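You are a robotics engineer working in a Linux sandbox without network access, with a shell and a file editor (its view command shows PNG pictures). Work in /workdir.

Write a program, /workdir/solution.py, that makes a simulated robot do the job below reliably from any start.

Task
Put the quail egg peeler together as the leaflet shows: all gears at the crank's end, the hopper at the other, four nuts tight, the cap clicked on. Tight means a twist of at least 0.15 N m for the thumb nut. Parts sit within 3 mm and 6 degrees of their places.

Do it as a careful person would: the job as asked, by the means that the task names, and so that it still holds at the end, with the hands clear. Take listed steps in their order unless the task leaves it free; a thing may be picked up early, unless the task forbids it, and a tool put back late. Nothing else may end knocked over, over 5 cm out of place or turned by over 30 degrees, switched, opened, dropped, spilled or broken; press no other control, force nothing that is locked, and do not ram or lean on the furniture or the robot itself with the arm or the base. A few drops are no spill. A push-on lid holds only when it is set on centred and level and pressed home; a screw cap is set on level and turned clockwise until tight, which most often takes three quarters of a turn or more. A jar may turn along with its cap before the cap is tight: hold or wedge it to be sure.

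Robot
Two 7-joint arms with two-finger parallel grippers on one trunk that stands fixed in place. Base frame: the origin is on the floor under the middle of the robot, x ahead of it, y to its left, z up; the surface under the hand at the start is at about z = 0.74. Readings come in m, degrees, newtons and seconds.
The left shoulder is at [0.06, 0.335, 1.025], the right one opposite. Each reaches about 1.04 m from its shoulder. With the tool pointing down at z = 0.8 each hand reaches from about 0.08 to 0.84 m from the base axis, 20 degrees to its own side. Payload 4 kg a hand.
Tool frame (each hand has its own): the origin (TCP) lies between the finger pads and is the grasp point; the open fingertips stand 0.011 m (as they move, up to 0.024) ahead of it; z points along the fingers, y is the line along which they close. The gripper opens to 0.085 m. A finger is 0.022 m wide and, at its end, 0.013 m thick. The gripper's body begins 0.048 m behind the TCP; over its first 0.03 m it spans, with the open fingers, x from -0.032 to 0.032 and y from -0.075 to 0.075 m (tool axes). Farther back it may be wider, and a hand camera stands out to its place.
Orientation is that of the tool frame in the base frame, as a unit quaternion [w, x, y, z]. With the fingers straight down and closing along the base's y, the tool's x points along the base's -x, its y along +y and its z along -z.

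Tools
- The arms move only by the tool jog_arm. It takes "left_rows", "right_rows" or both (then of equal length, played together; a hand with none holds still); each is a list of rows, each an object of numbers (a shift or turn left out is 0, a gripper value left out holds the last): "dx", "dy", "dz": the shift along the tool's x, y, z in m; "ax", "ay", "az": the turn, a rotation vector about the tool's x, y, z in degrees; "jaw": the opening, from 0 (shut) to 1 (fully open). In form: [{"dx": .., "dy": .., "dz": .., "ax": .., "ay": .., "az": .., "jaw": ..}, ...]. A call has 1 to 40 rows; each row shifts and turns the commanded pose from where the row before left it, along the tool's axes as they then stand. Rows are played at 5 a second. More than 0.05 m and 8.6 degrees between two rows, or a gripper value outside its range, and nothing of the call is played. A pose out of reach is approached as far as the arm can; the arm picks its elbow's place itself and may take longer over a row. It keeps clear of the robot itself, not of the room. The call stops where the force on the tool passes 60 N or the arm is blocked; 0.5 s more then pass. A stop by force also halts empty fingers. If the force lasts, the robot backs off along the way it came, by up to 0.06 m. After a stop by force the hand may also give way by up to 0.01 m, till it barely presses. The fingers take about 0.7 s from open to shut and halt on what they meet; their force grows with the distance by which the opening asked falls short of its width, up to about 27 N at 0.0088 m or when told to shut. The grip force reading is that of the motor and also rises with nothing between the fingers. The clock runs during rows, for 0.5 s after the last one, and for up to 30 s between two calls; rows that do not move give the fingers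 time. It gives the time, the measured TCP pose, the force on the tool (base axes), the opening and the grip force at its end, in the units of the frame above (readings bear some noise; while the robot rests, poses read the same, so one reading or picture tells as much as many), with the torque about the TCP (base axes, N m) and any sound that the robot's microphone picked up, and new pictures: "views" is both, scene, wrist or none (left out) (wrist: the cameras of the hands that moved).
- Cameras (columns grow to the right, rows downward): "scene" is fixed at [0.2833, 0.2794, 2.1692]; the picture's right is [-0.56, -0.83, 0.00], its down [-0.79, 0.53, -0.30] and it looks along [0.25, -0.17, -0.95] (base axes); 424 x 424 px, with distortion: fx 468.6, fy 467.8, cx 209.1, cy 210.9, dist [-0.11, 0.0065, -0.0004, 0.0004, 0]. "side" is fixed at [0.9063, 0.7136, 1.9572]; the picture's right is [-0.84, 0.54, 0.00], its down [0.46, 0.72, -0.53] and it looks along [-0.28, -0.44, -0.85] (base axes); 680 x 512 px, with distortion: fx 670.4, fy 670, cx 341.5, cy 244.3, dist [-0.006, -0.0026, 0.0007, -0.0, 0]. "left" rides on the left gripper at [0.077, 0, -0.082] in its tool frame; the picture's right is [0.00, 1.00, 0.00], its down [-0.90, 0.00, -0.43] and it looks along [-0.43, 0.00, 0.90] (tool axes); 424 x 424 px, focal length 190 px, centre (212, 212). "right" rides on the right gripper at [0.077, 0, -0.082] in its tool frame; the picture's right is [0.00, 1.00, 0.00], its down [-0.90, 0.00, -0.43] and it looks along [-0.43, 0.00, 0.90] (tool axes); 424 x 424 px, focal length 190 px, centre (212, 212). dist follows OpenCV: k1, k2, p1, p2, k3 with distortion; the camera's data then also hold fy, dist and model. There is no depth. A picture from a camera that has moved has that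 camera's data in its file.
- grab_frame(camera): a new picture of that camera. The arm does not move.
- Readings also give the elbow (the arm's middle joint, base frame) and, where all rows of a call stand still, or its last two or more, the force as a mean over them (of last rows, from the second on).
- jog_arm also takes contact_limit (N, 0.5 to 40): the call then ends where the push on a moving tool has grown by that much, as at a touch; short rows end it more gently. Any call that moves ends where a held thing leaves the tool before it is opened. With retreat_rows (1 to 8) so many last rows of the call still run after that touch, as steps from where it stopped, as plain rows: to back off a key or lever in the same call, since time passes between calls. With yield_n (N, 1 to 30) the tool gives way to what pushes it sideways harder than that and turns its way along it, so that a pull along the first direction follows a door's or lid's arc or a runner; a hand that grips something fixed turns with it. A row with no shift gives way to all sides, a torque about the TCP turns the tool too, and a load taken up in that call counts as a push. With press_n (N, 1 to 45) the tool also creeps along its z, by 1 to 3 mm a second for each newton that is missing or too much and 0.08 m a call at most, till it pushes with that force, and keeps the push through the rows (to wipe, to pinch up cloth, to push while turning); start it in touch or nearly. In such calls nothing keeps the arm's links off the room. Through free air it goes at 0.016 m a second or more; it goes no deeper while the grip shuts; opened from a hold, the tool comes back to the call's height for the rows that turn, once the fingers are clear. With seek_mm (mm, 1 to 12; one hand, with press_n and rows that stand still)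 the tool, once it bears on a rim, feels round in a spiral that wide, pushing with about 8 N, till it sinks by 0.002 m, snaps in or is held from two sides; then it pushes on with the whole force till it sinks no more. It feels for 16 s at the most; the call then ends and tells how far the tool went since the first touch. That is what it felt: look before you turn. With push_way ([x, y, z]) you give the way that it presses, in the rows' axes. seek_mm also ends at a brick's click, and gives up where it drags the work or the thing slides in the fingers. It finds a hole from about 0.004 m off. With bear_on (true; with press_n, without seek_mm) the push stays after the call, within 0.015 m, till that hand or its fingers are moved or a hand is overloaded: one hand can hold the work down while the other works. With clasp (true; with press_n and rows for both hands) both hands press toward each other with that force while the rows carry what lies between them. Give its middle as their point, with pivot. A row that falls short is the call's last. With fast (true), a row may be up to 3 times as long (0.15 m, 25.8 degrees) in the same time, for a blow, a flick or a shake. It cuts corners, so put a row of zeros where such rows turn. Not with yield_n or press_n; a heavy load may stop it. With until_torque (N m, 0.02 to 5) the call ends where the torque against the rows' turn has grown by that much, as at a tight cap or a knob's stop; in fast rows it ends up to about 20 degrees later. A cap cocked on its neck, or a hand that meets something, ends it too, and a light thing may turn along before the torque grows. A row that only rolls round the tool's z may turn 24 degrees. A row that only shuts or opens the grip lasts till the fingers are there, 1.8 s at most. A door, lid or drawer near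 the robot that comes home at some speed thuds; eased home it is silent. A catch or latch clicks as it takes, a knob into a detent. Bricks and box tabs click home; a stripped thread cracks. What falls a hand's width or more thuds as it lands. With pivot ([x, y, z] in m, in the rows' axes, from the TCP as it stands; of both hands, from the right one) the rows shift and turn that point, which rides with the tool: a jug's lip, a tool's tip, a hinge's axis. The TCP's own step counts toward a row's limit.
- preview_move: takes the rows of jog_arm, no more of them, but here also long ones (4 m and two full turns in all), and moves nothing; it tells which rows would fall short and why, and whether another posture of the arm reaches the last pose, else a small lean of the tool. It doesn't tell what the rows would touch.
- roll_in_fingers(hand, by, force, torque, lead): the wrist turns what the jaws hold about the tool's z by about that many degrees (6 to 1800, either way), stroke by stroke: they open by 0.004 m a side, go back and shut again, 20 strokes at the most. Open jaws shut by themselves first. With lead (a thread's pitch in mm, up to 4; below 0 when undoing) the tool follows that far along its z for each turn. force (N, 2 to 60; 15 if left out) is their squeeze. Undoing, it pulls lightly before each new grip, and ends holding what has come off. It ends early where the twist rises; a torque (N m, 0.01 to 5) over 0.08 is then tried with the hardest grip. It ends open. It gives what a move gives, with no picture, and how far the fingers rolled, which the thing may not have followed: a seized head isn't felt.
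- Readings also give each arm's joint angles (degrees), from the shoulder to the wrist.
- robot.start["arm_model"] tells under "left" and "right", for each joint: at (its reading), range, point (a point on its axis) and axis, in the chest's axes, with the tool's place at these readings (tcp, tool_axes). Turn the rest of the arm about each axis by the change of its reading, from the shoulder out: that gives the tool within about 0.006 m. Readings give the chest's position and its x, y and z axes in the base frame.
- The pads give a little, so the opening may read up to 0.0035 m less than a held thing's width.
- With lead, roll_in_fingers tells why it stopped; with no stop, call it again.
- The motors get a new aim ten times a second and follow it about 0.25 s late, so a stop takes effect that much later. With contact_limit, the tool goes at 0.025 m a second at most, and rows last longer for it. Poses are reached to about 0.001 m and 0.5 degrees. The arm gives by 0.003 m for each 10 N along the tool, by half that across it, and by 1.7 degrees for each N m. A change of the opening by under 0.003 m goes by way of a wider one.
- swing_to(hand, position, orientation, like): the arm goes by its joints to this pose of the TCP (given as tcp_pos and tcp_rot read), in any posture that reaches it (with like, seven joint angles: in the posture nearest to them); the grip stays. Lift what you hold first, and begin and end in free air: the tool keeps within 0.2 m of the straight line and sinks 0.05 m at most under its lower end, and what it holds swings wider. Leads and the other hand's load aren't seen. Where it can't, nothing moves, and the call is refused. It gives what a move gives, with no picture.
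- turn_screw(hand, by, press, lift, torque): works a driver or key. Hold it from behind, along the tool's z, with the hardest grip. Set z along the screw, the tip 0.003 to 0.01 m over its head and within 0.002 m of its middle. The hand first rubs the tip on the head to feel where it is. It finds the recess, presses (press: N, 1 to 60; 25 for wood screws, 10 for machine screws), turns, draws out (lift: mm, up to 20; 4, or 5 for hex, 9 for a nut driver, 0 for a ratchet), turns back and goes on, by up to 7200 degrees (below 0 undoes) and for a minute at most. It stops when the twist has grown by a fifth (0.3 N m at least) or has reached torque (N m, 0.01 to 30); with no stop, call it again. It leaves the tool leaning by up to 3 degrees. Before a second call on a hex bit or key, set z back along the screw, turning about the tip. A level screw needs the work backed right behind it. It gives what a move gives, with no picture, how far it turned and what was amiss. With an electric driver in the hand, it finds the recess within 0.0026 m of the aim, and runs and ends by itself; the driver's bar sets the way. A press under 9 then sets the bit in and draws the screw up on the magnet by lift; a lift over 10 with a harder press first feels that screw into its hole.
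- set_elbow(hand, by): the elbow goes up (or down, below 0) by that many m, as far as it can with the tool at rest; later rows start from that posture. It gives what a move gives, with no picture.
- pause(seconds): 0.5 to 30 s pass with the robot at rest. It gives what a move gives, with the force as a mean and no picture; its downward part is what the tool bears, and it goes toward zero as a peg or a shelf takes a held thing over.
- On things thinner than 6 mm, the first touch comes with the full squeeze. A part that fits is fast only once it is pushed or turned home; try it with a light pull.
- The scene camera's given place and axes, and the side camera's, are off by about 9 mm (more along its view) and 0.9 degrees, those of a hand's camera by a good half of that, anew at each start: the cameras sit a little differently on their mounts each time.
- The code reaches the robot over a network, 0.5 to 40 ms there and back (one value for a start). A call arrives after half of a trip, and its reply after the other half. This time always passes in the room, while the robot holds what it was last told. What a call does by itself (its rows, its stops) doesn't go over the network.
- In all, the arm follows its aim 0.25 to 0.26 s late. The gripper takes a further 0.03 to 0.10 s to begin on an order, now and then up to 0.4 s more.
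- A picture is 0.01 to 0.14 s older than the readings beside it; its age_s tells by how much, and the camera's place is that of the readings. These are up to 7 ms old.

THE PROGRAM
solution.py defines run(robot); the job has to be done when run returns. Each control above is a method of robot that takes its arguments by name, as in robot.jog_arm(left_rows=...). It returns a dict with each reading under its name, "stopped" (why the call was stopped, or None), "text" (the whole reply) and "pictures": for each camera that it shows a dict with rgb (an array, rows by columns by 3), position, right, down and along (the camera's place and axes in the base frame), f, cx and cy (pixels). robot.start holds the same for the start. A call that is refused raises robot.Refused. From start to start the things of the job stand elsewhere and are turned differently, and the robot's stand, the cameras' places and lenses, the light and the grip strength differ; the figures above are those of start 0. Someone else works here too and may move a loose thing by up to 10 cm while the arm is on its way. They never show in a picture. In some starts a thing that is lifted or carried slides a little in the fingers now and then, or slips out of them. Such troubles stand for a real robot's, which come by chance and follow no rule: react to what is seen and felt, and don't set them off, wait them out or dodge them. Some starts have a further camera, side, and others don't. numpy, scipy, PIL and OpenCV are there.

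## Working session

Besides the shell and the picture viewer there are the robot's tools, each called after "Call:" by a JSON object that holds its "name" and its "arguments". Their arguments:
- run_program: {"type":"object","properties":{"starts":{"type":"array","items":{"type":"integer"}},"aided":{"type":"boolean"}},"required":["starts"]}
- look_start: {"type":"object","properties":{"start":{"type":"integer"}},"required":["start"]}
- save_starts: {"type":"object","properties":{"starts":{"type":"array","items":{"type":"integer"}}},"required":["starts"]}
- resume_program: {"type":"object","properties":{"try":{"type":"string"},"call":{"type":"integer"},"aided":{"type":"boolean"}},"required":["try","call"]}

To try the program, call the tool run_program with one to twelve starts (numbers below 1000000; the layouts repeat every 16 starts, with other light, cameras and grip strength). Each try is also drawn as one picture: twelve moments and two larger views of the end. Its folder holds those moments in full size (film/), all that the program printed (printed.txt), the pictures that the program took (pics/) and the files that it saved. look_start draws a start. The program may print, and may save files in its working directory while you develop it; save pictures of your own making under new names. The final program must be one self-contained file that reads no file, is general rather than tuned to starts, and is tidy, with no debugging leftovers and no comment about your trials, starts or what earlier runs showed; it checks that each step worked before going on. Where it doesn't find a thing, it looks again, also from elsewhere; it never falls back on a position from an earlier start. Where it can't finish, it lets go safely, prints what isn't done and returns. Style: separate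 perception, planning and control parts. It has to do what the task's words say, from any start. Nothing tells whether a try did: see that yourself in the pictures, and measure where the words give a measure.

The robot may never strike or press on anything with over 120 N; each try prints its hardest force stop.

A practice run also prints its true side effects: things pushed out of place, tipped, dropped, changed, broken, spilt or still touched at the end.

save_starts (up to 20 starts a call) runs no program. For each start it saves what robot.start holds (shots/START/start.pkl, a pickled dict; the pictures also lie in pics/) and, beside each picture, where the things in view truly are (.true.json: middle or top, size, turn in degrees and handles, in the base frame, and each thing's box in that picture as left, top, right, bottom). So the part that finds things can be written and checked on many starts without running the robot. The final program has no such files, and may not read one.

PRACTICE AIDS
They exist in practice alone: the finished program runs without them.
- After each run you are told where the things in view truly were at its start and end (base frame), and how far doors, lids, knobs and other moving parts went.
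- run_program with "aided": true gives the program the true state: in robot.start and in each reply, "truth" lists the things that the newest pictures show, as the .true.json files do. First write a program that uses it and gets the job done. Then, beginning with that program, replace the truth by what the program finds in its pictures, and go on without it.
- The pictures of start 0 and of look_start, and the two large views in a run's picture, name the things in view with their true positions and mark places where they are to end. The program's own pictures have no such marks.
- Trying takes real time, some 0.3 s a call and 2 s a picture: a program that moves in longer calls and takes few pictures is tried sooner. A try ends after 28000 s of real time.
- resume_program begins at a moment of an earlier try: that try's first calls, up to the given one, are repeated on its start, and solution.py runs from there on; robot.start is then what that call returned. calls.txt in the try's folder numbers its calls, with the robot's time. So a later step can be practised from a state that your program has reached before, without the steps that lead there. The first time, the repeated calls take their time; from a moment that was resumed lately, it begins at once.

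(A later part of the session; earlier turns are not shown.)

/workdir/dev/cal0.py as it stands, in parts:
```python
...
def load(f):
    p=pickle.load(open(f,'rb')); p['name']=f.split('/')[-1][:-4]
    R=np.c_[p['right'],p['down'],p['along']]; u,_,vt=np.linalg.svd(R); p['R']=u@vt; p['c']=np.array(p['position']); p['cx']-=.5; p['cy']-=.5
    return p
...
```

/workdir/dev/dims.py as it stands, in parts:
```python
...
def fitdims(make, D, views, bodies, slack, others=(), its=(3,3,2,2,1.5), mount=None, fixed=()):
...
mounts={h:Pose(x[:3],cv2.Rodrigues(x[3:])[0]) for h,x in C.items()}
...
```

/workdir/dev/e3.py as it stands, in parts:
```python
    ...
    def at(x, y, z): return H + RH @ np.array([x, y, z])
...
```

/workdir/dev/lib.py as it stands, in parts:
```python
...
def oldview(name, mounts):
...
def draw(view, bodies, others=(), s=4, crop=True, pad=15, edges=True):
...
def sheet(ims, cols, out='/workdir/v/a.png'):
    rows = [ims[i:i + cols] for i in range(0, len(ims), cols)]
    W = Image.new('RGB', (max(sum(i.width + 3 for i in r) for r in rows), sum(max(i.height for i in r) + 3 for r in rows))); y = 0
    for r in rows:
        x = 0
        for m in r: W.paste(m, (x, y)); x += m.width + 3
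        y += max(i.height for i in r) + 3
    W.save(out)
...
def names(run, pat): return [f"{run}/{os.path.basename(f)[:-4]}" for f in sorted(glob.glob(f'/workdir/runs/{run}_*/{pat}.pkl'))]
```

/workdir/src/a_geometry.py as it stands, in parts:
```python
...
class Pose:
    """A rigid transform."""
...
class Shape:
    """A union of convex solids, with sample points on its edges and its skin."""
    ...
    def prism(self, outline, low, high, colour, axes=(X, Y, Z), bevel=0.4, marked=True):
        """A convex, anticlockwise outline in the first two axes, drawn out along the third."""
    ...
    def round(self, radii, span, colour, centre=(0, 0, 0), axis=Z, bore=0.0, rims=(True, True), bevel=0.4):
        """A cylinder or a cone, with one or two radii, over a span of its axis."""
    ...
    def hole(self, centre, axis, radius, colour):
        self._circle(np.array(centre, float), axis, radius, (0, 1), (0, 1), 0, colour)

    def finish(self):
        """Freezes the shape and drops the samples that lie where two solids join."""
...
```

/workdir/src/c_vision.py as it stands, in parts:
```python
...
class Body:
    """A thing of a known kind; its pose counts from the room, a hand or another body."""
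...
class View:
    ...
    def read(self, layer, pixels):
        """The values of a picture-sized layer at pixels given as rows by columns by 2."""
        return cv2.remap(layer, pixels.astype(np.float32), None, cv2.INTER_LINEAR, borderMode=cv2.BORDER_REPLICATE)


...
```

View /workdir/v/a.png

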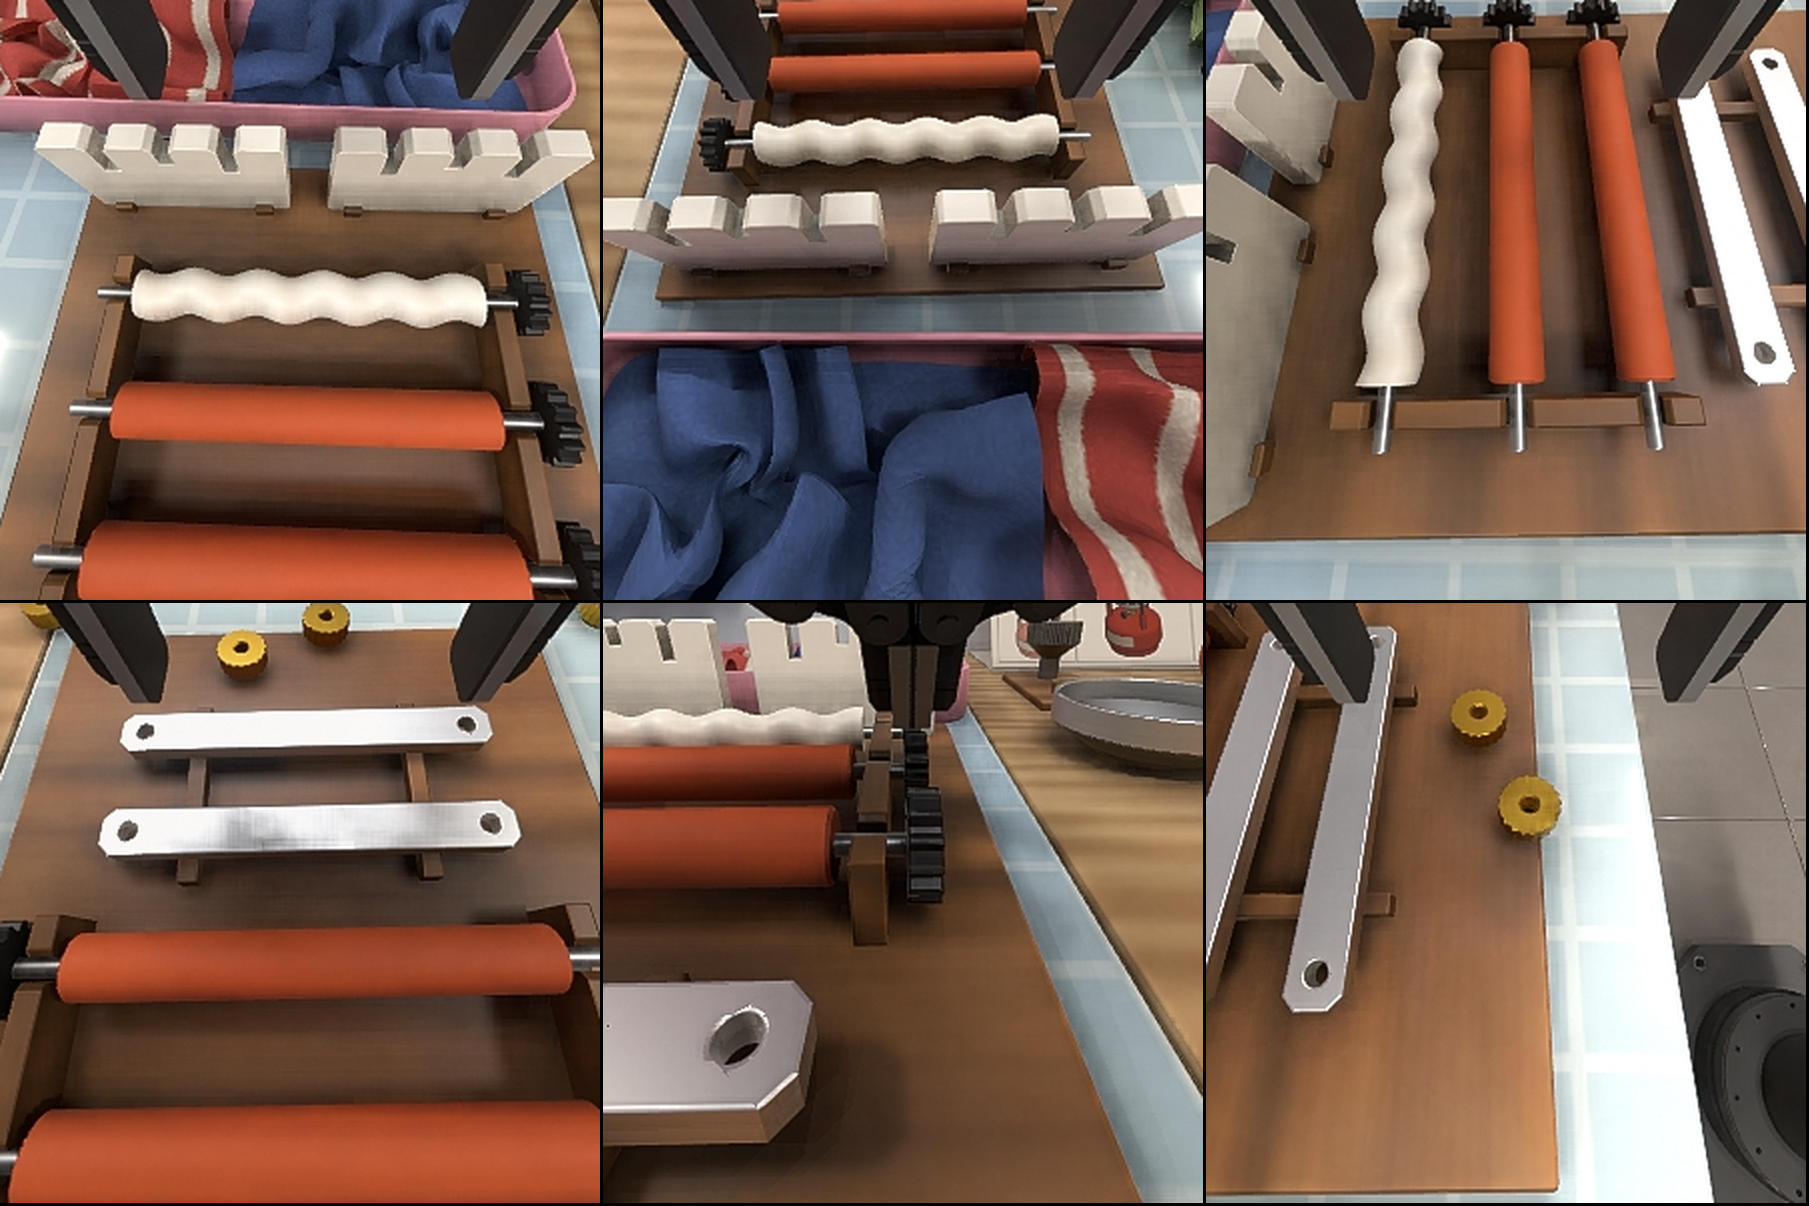

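```bash
cd /workdir && cat > dev/t5.py <<'E'
exec(open('/workdir/dev/dims.py').read())
mounts['left']=Pose(np.array([-0.77,-0.98,-2.84])*MM,Rotation.from_rotvec([0.078,0.207,0.031],degrees=True).as_matrix())
mounts['right']=Pose(np.array([1.44,1.25,3.54])*MM,Rotation.from_rotvec([0.362,0.649,0.256],degrees=True).as_matrix())
pickle.dump(mounts,open('/workdir/dev/mounts0.pkl','wb'))
VR=[oldview(n,mounts) for n in names('004','plate*')+names('005','plate*')+names('005','roll*')+names('004','roll*')]
def plate(d):
    s = Shape()
    s.box((-d.x, d.x), (-d.y, d.y), (0, d.s0), WHITE)
    s.box((-d.b, d.b), (-d.y, d.y), (d.s0, d.s1), WHITE)
    for a, b, foot,ca,cb in ((-d.x, -d.c, d.s0,d.ch2,d.ch), (-d.b, -d.a, d.s1,d.ch,d.ch), (d.a, d.b, d.s1,d.ch,d.ch), (d.c, d.x, d.s0,d.ch,d.ch2)):
        s.prism([(a, foot), (b, foot), (b, d.z-cb), (b - cb, d.z), (a + ca, d.z), (a, d.z-ca)], -d.y, d.y, WHITE, axes=(X, Z, Y))
    return s.finish()
P=[Body('plate',at(778.5,-189,748,-88.7)),Body('plate',at(781,-313,748,-88.7))]
R=[Body('roller',at(632,-254,766,-88.7)),Body('roller',at(678,-253,766,-88.7))]
W=[Body('worm',at(724,-252,766,-88.7))]
fit(VR,R+W,[(5,5,3,.01,1,3)]*3,P)
fitdims(plate,dict(x=51.5,y=6,s0=45,s1=53.5,a=3.5,b=23.5,c=30.5,z=66,ch=3,ch2=3),VR,P,(5,5,1,.5,.5,3),R+W)
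def shaft(d):
    s = Shape()
    s.round(d.r, (-d.x, d.x), ORANGE, axis=X, bevel=d.bev)
    s.round(d.ar, (-d.a0, -d.x), STEEL, axis=X, rims=(True, False))
    s.round(d.ar, (d.x, d.g0), STEEL, axis=X, rims=(False, False))
    s.round(d.gr, (d.g0, d.g1), BLACK, axis=X)
    return s.finish()
D=dict(r=10,x=75.5,bev=1,ar=3,a0=96,g0=94,g1=102,gr=13.5)
fitdims(shaft,D,VR,R,(5,5,3,.01,1,3),P+W)
fitdims(shaft,D,VR,W,(5,5,3,.01,1,3),P+R)
VB=[oldview(n,mounts) for n in names('004','bar*')+names('005','bar*')+names('005','nut*')+['005/roll_032']]
def bar(d):
    s = Shape()
    s.prism([(-d.x+d.c, -d.y), (d.x-d.c, -d.y), (d.x, -d.y+d.c), (d.x, d.y-d.c), (d.x-d.c, d.y), (-d.x+d.c, d.y), (-d.x, d.y-d.c), (-d.x, -d.y+d.c)], 0, d.z, STEEL)
    for way in SIGNS:
        s.hole((d.hx * way, 0, d.z), Z, d.hr, STEEL)
    return s.finish()
B=[Body('bar',at(542,-256,756,-88.7)),Body('bar',at(586,-255,756,-88.7))]
fitdims(bar,dict(x=78,y=9,c=4,z=8,hx=68,hr=4),VB,B,(5,5,1,.5,.5,3))
def nut(d):
    s = Shape(); s.round(d.r, (0, d.z), BRASS, bore=d.b,bevel=d.bev); return s.finish()
N=[Body('nut',at(474,-246,748)),Body('nut',at(495,-287,748))]
fitdims(nut,dict(r=11.6,z=14,b=3.5,bev=.4),VB+[oldview(n,mounts) for n in names('004','nut*')],N,(5,5,1,.5,.5,.01))
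sheet([draw(VR[0],P,R+W,s=900),draw(VR[5],P,R+W,s=900),draw(VR[10],R+W,P,s=900),draw(VB[5],B+N,s=900)],2)
E
python dev/t5.py
```

```text
x=51.60(51.5|0.04) y=6.16(6|0.02) s0=45.16(45|0.28) s1=52.96(53.5|0.23) a=3.39(3.5|0.05) b=23.61(23.5|0.05) c=30.36(30.5|0.05) z=65.62(66|0.13) ch=2.94(3|0.06) ch2=1.97(3|0.09)
    plate [778.87, -189.03, 748.89] yaw -88.89 tilt [0.06, -0.22] [9.1100e-01 2.2808e+03]
    plate [781.25, -312.92, 748.67] yaw -88.92 tilt [0.04, -0.19] [9.1400e-01 2.1868e+03]
r=9.89(10|0.02) x=75.93(75.5|0.08) bev=1.14(1|0.21) ar=2.92(3|0.05) a0=95.94(96|0.11) g0=94.18(94|0.07) g1=101.83(102|0.07) gr=14.26(13.5|0.05)
    roller [632.43, -253.73, 766.22] yaw -88.85 tilt [-0.0, -0.21] [8.4600e-01 2.2636e+03]
    roller [678.44, -252.85, 766.2] yaw -88.88 tilt [0.0, 0.39] [8.4600e-01 2.6864e+03]
r=10.21(10|0.04) x=75.97(75.5|0.10) bev=-0.94(1|0.33) ar=1.81(3|0.08) a0=95.93(96|0.14) g0=93.93(94|0.10) g1=101.51(102|0.11) gr=13.63(13.5|0.08)
    worm [723.97, -252.01, 767.59] yaw -88.51 tilt [0.0, 0.96] [6.5600e-01 2.8018e+03]
x=78.00(78|0.07) y=8.94(9|0.03) c=4.04(4|0.12) z=8.34(8|0.13) hx=67.97(68|0.07) hr=3.63(4|0.05)
    bar [543.03, -256.03, 756.01] yaw -88.90 tilt [0.04, -1.39] [8.750e-01 9.712e+02]
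    bar [587.1, -255.16, 756.11] yaw -88.91 tilt [0.01, -2.49] [9.0900e-01 1.0026e+03]
r=11.46(11.6|0.05) z=9.84(14|0.22) b=3.79(3.5|0.06) bev=-0.21(0.4|0.24)
    nut [474.74, -245.25, 752.37] yaw 0.00 tilt [0.24, 0.01] [  0.913 682.4  ]
    nut [495.6, -286.89, 752.29] yaw 0.00 tilt [0.24, -0.23] [  0.92 674.6 ]
```

View /workdir/v/a.png

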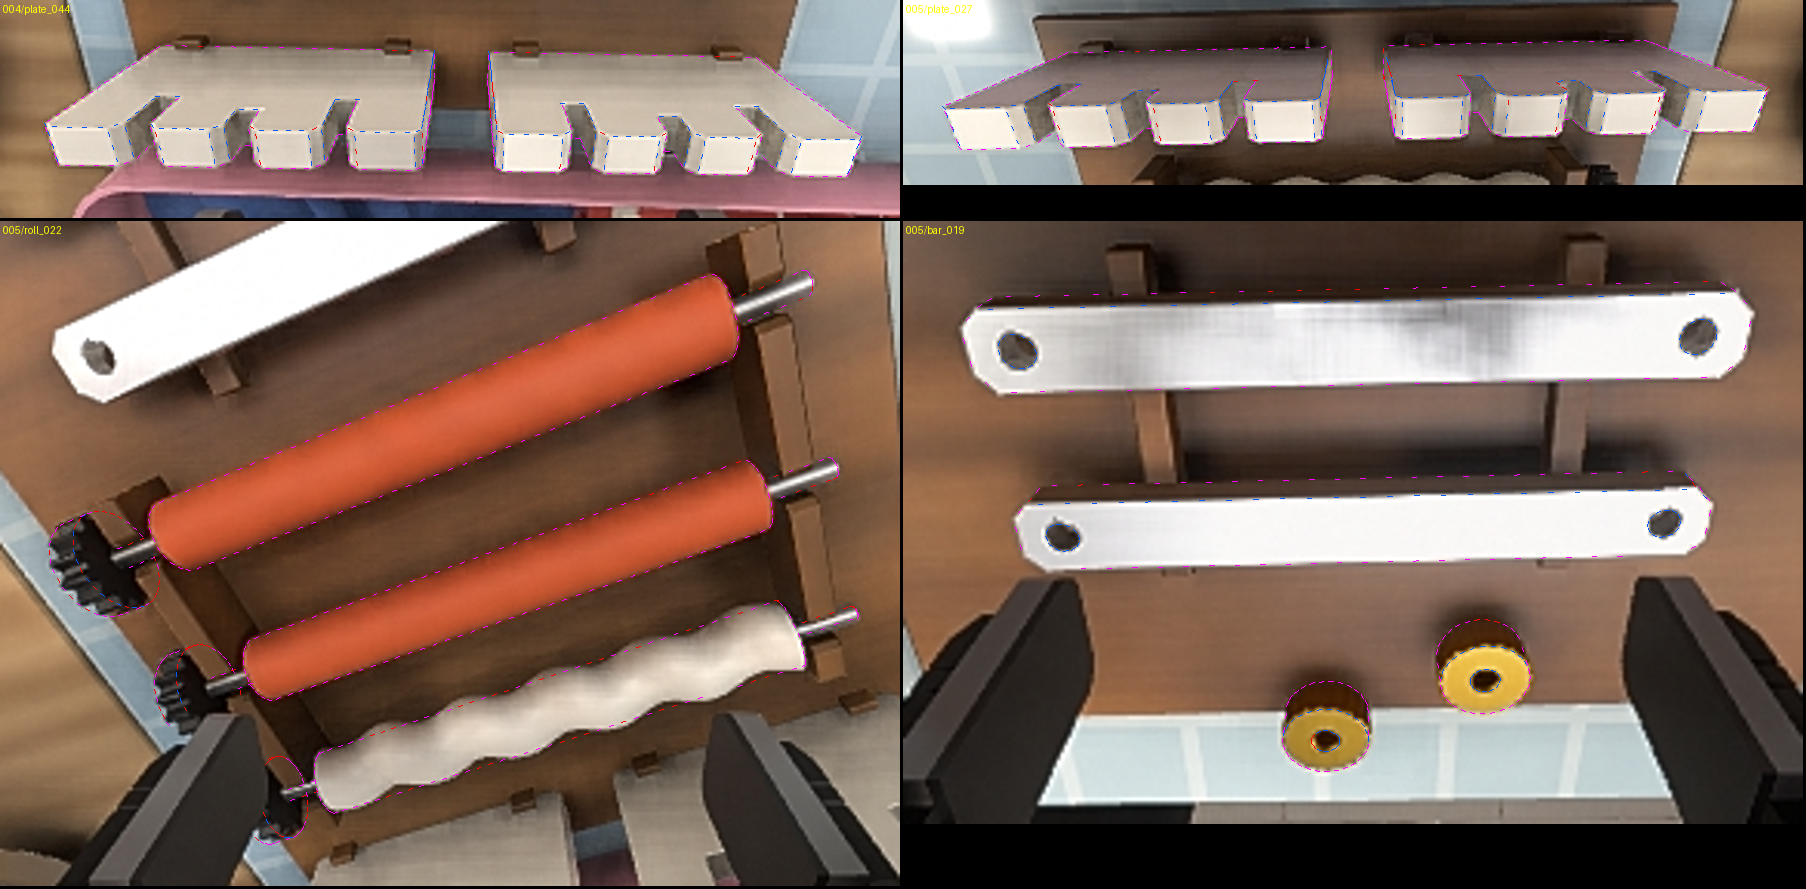

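```bash
cd /workdir && cat > dev/t6.py <<'E'
exec(open('/workdir/dev/dims.py').read())
mounts.update(pickle.load(open('/workdir/dev/mounts0.pkl','rb')))
ims=[Image.fromarray(oldview(n,mounts).rgb[::-1,::-1].copy()).resize((848,848),Image.LANCZOS) for n in ['005/nut_034','005/cap_013','005/gear_009','005/hopper_011']]
sheet(ims,2)
E
python dev/t6.py
```

```text
(no output)
```

View /workdir/v/a.png

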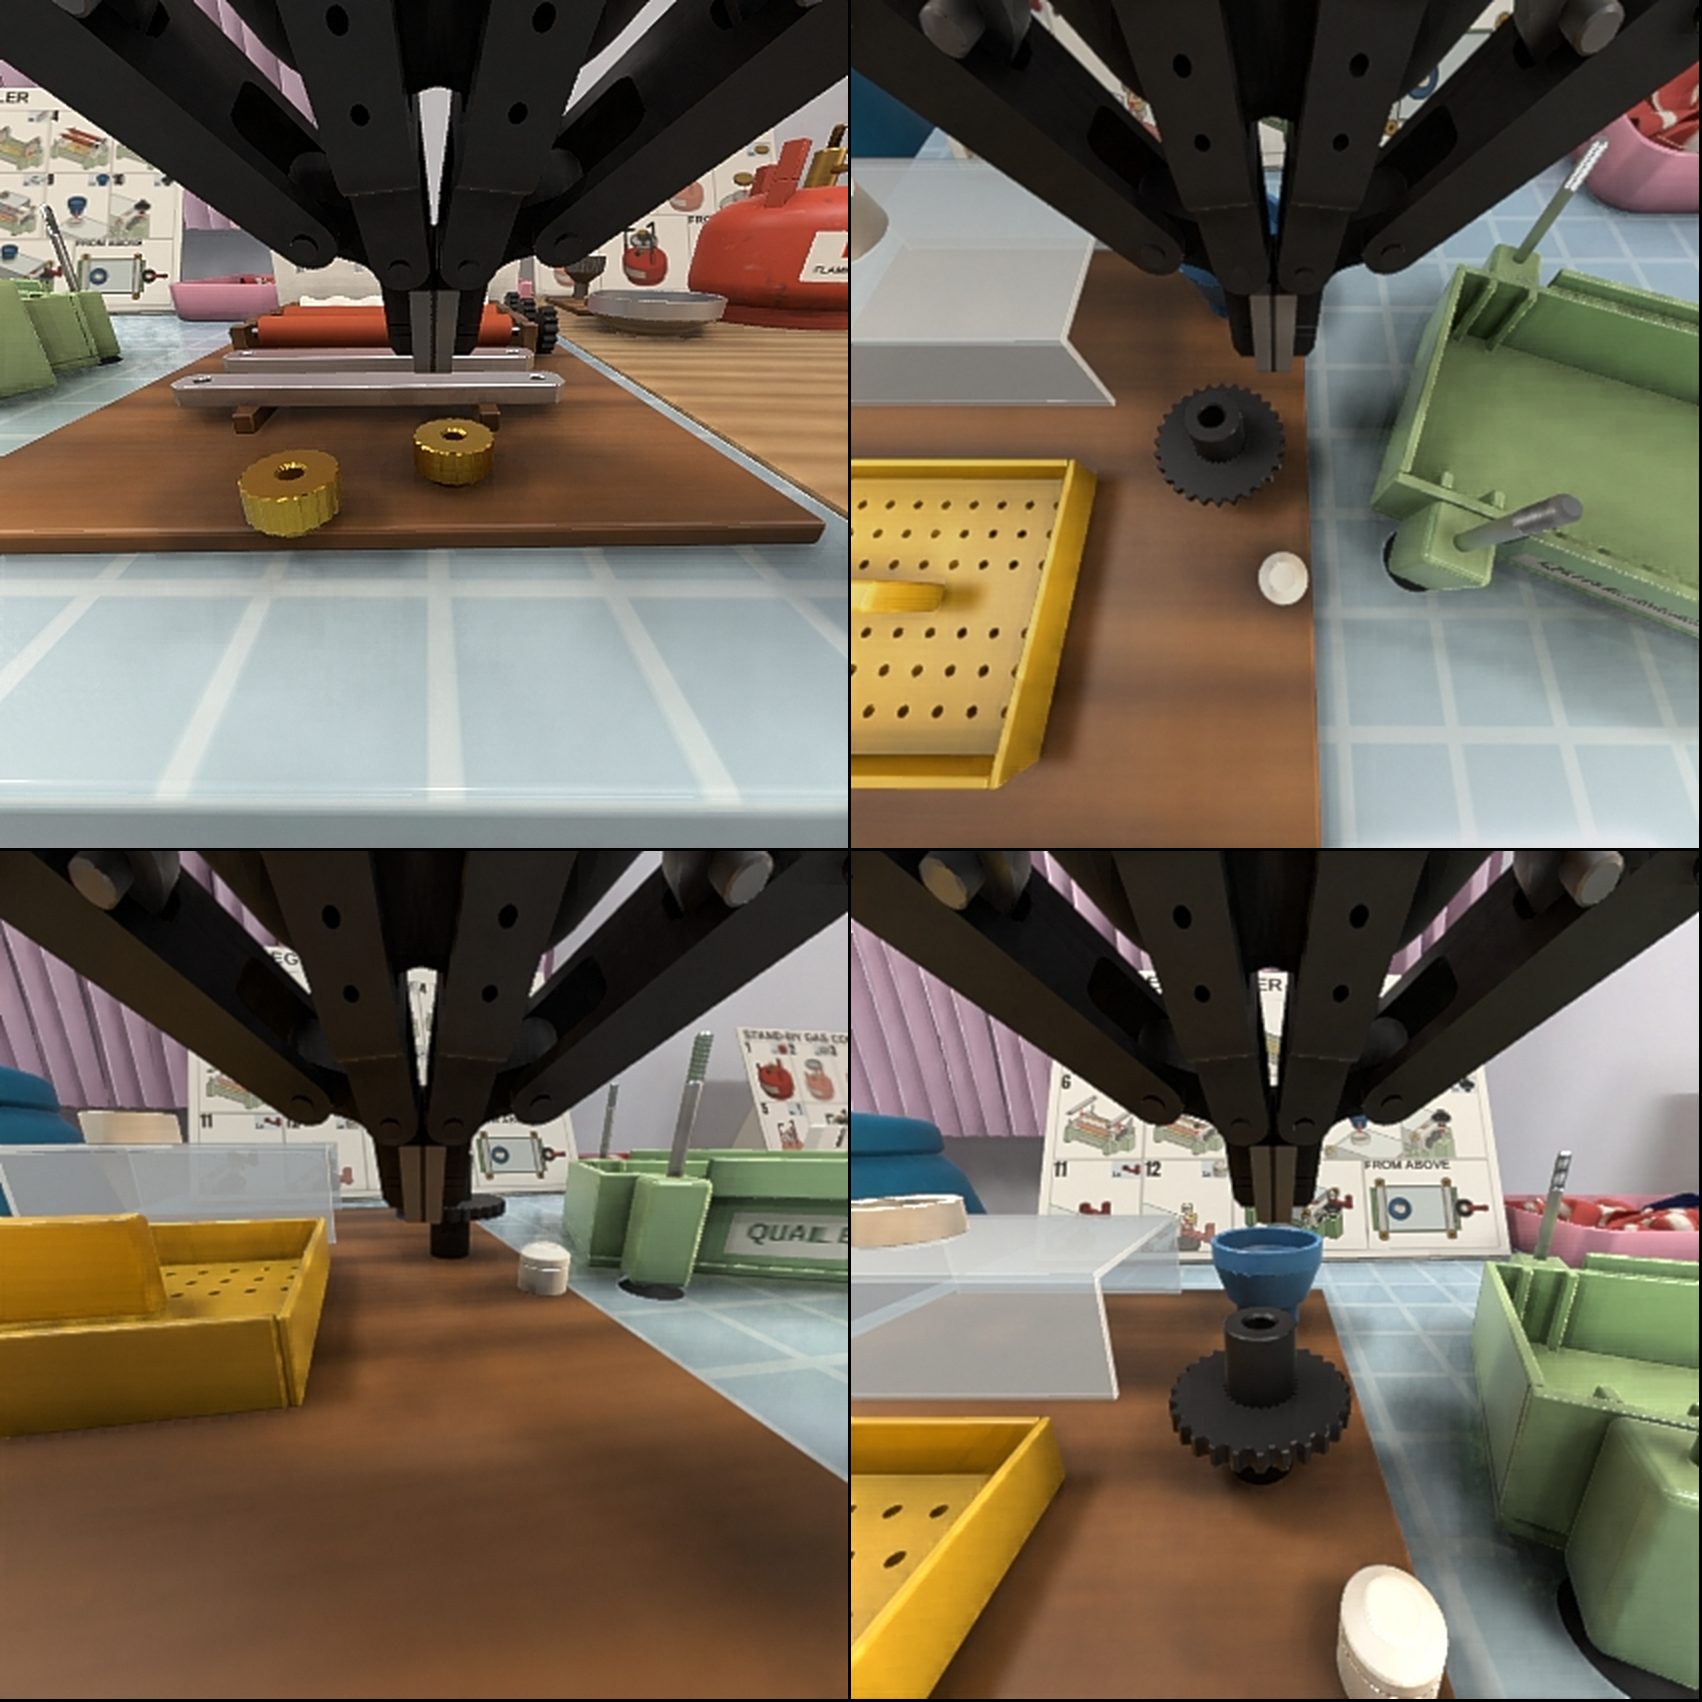

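```bash
cd /workdir && cat > dev/t7.py <<'E'
exec(open('/workdir/dev/dims.py').read())
mounts.update(pickle.load(open('/workdir/dev/mounts0.pkl','rb')))
V=[oldview(n,mounts) for n in names('004','gear*')+names('004','crank*')+names('004','basket*')+names('004','hood*')+names('004','hopper*')+['005/gear_009','005/crank_010','005/hopper_011','005/hood_012','005/cap_013']]
H=Body('housing',at(628.21,60.34,740,-112.47))
K=Body('basket',at(583,376,748,-90));O=Body('hood',at(725,376,748,-90));P=Body('hopper',at(740,245,748));G=Body('gear',at(640,245,748));Cr=Body('crank',at(462-18,405+18,748,-45));Cp=Body('cap',at(591,221,748))
A=[H,K,O,P,G,Cr,Cp]
for b in A[1:]: fit(V,[b],[(5,5,.01,.01,.01,5 if b.kind in('basket','hood','crank') else .01)],A,reaches=(8,5,3))
S=(5,5,.01,.01,.01,3);S0=(5,5,.01,.01,.01,.01)
def basket(d):
    s = Shape()
    s.box((-d.x, d.x), (-d.y, d.y), (0, d.f), YELLOW)
    for way in SIGNS:
        s.box((-d.x, d.x), (d.yi * way, d.y * way), (d.f, d.z), YELLOW)
        s.box((d.xi * way, d.x * way), (-d.yi, d.yi), (d.f, d.z), YELLOW)
    s.box((-d.fx, d.fx), (-d.fy, d.fy), (d.f, d.fz), YELLOW, bevel=d.fb)
    return s.finish()
fitdims(basket,dict(x=73,y=50.5,f=3,yi=48,xi=70.5,z=22,fx=25,fy=4,fz=34,fb=1),V,[K],S,A)
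def hood(d):
    s = Shape()
    s.box((-d.x, d.x), (-d.y, d.y), (d.z0, d.z1), CLEAR)
    for way in SIGNS:
        s.box((-d.x, d.x), (d.yi * way, d.y * way), (0, d.z0), CLEAR)
    s.round(d.r, (d.z1, d.z2), WHITE, (-d.rx, 0, 0), bore=d.b)
    return s.finish()
fitdims(hood,dict(x=73.5,y=56,z0=50,z1=53,yi=53,r=22.5,z2=68,rx=41,b=18),V,[O],S,A)
def hopper(d):
    s = Shape()
    s.round(d.r0, (0, d.z0), BLUE, rims=(True, False))
    s.round((d.r1, d.r2), (d.z0, d.z1), BLUE, rims=(True, False))
    s.round(d.r3, (d.z1, d.z2), BLUE, bore=d.b, rims=(True, True))
    return s.finish()
fitdims(hopper,dict(r0=16.5,z0=14,r1=21,r2=27.5,z1=37,r3=29,z2=47,b=26),V,[P],S0,A)
def gear(d):
    s = Shape()
    s.round(d.r0, (0, d.z0), BLACK, rims=(True, False))
    s.round(d.r1, (d.z0, d.z1), BLACK)
    s.round(d.r2, (d.z1, d.z2), BLACK, bore=d.b, rims=(False, True))
    return s.finish()
fitdims(gear,dict(r0=10,z0=20,r1=25.5,z1=25,r2=10,z2=48,b=4.7),V,[G],S0,A)
def crank(d):
    s = Shape()
    s.round(d.r, (0, d.z), RED, bore=d.b)
    s.box((8, d.ax), (-d.ay, d.ay), (d.a0, d.a1), RED)
    s.round(d.kr, (d.a1, d.kz), RED, (d.kx, 0, 0), bevel=d.kb)
    return s.finish()
fitdims(crank,dict(r=10.5,z=14,b=4.8,ax=58,ay=6,a0=0,a1=6,kr=8.5,kz=38,kx=52,kb=3),V,[Cr],S,A)
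def cap(d):
    s = Shape()
    s.round(d.r, (0, d.z0), WHITE)
    s.round((d.r, d.r1), (d.z0, d.z1), WHITE, rims=(False, True))
    return s.finish()
fitdims(cap,dict(r=9,z0=13,r1=5.5,z1=16),V,[Cp],S0,A)
nm={v.name:v for v in V}
sheet([draw(nm[n],[b],A,s=590) for n,b in (('004/basket_020',K),('004/hood_024',O),('005/hood_012',O),('005/hopper_011',P),('004/hopper_029',P),('005/hopper_011',G),('005/crank_010',Cr),('004/crank_017',Cr),('005/gear_009',Cp))],3)
E
python dev/t7.py
```

```text
x=72.87(73|0.04) y=50.37(50.5|0.04) f=3.00(3|2.00) yi=47.68(48|0.05) xi=70.10(70.5|0.06) z=22.00(22|0.05) fx=24.31(25|0.13) fy=4.34(4|0.11) fz=33.42(34|0.15) fb=-0.45(1|0.44)
    basket [582.1, 377.2, 748.02] yaw -89.96 tilt [-0.0, -0.0] [8.9900e-01 3.3568e+03]
x=73.52(73.5|0.04) y=55.92(56|0.04) z0=49.20(50|0.14) z1=52.28(53|0.08) yi=52.47(53|0.10) r=22.90(22.5|0.06) z2=68.23(68|0.10) rx=40.01(41|0.09) b=18.16(18|0.10)
    hood [724.03, 377.32, 747.99] yaw -89.98 tilt [0.01, -0.01] [8.8300e-01 2.3492e+03]
r0=17.16(16.5|0.10) z0=16.27(14|0.52) r1=22.15(21|0.32) r2=28.87(27.5|0.22) z1=36.03(37|0.21) r3=29.00(29|0.05) z2=46.74(47|0.08) b=25.98(26|0.07)
    hopper [739.21, 246.31, 747.99] yaw -0.00 tilt [-0.0, 0.0] [8.5200e-01 1.3756e+03]
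r0=9.55(10|0.15) z0=22.78(20|0.21) r1=25.82(25.5|0.05) z1=26.46(25|0.14) r2=9.74(10|0.05) z2=47.95(48|0.09) b=4.64(4.7|0.10)
    gear [639.22, 246.35, 748.01] yaw 0.00 tilt [-0.0, -0.0] [7.9300e-01 1.4896e+03]
r=10.79(10.5|0.13) z=13.97(14|0.16) b=4.30(4.8|0.16) ax=59.72(58|0.21) ay=6.63(6|0.10) a0=0.95(0|0.25) a1=6.17(6|0.22) kr=8.75(8.5|0.07) kz=35.45(38|0.23) kx=52.06(52|0.12) kb=0.39(3|0.43)
    crank [443.12, 423.31, 748.0] yaw -44.84 tilt [0.0, 0.0] [9.0000e-01 1.0276e+03]
r=9.05(9|0.04) z0=14.21(13|0.12) r1=5.08(5.5|0.13) z1=17.28(16|0.20)
    cap [589.19, 221.28, 748.01] yaw -0.00 tilt [0.0, -0.0] [  0.869 593.4  ]
```

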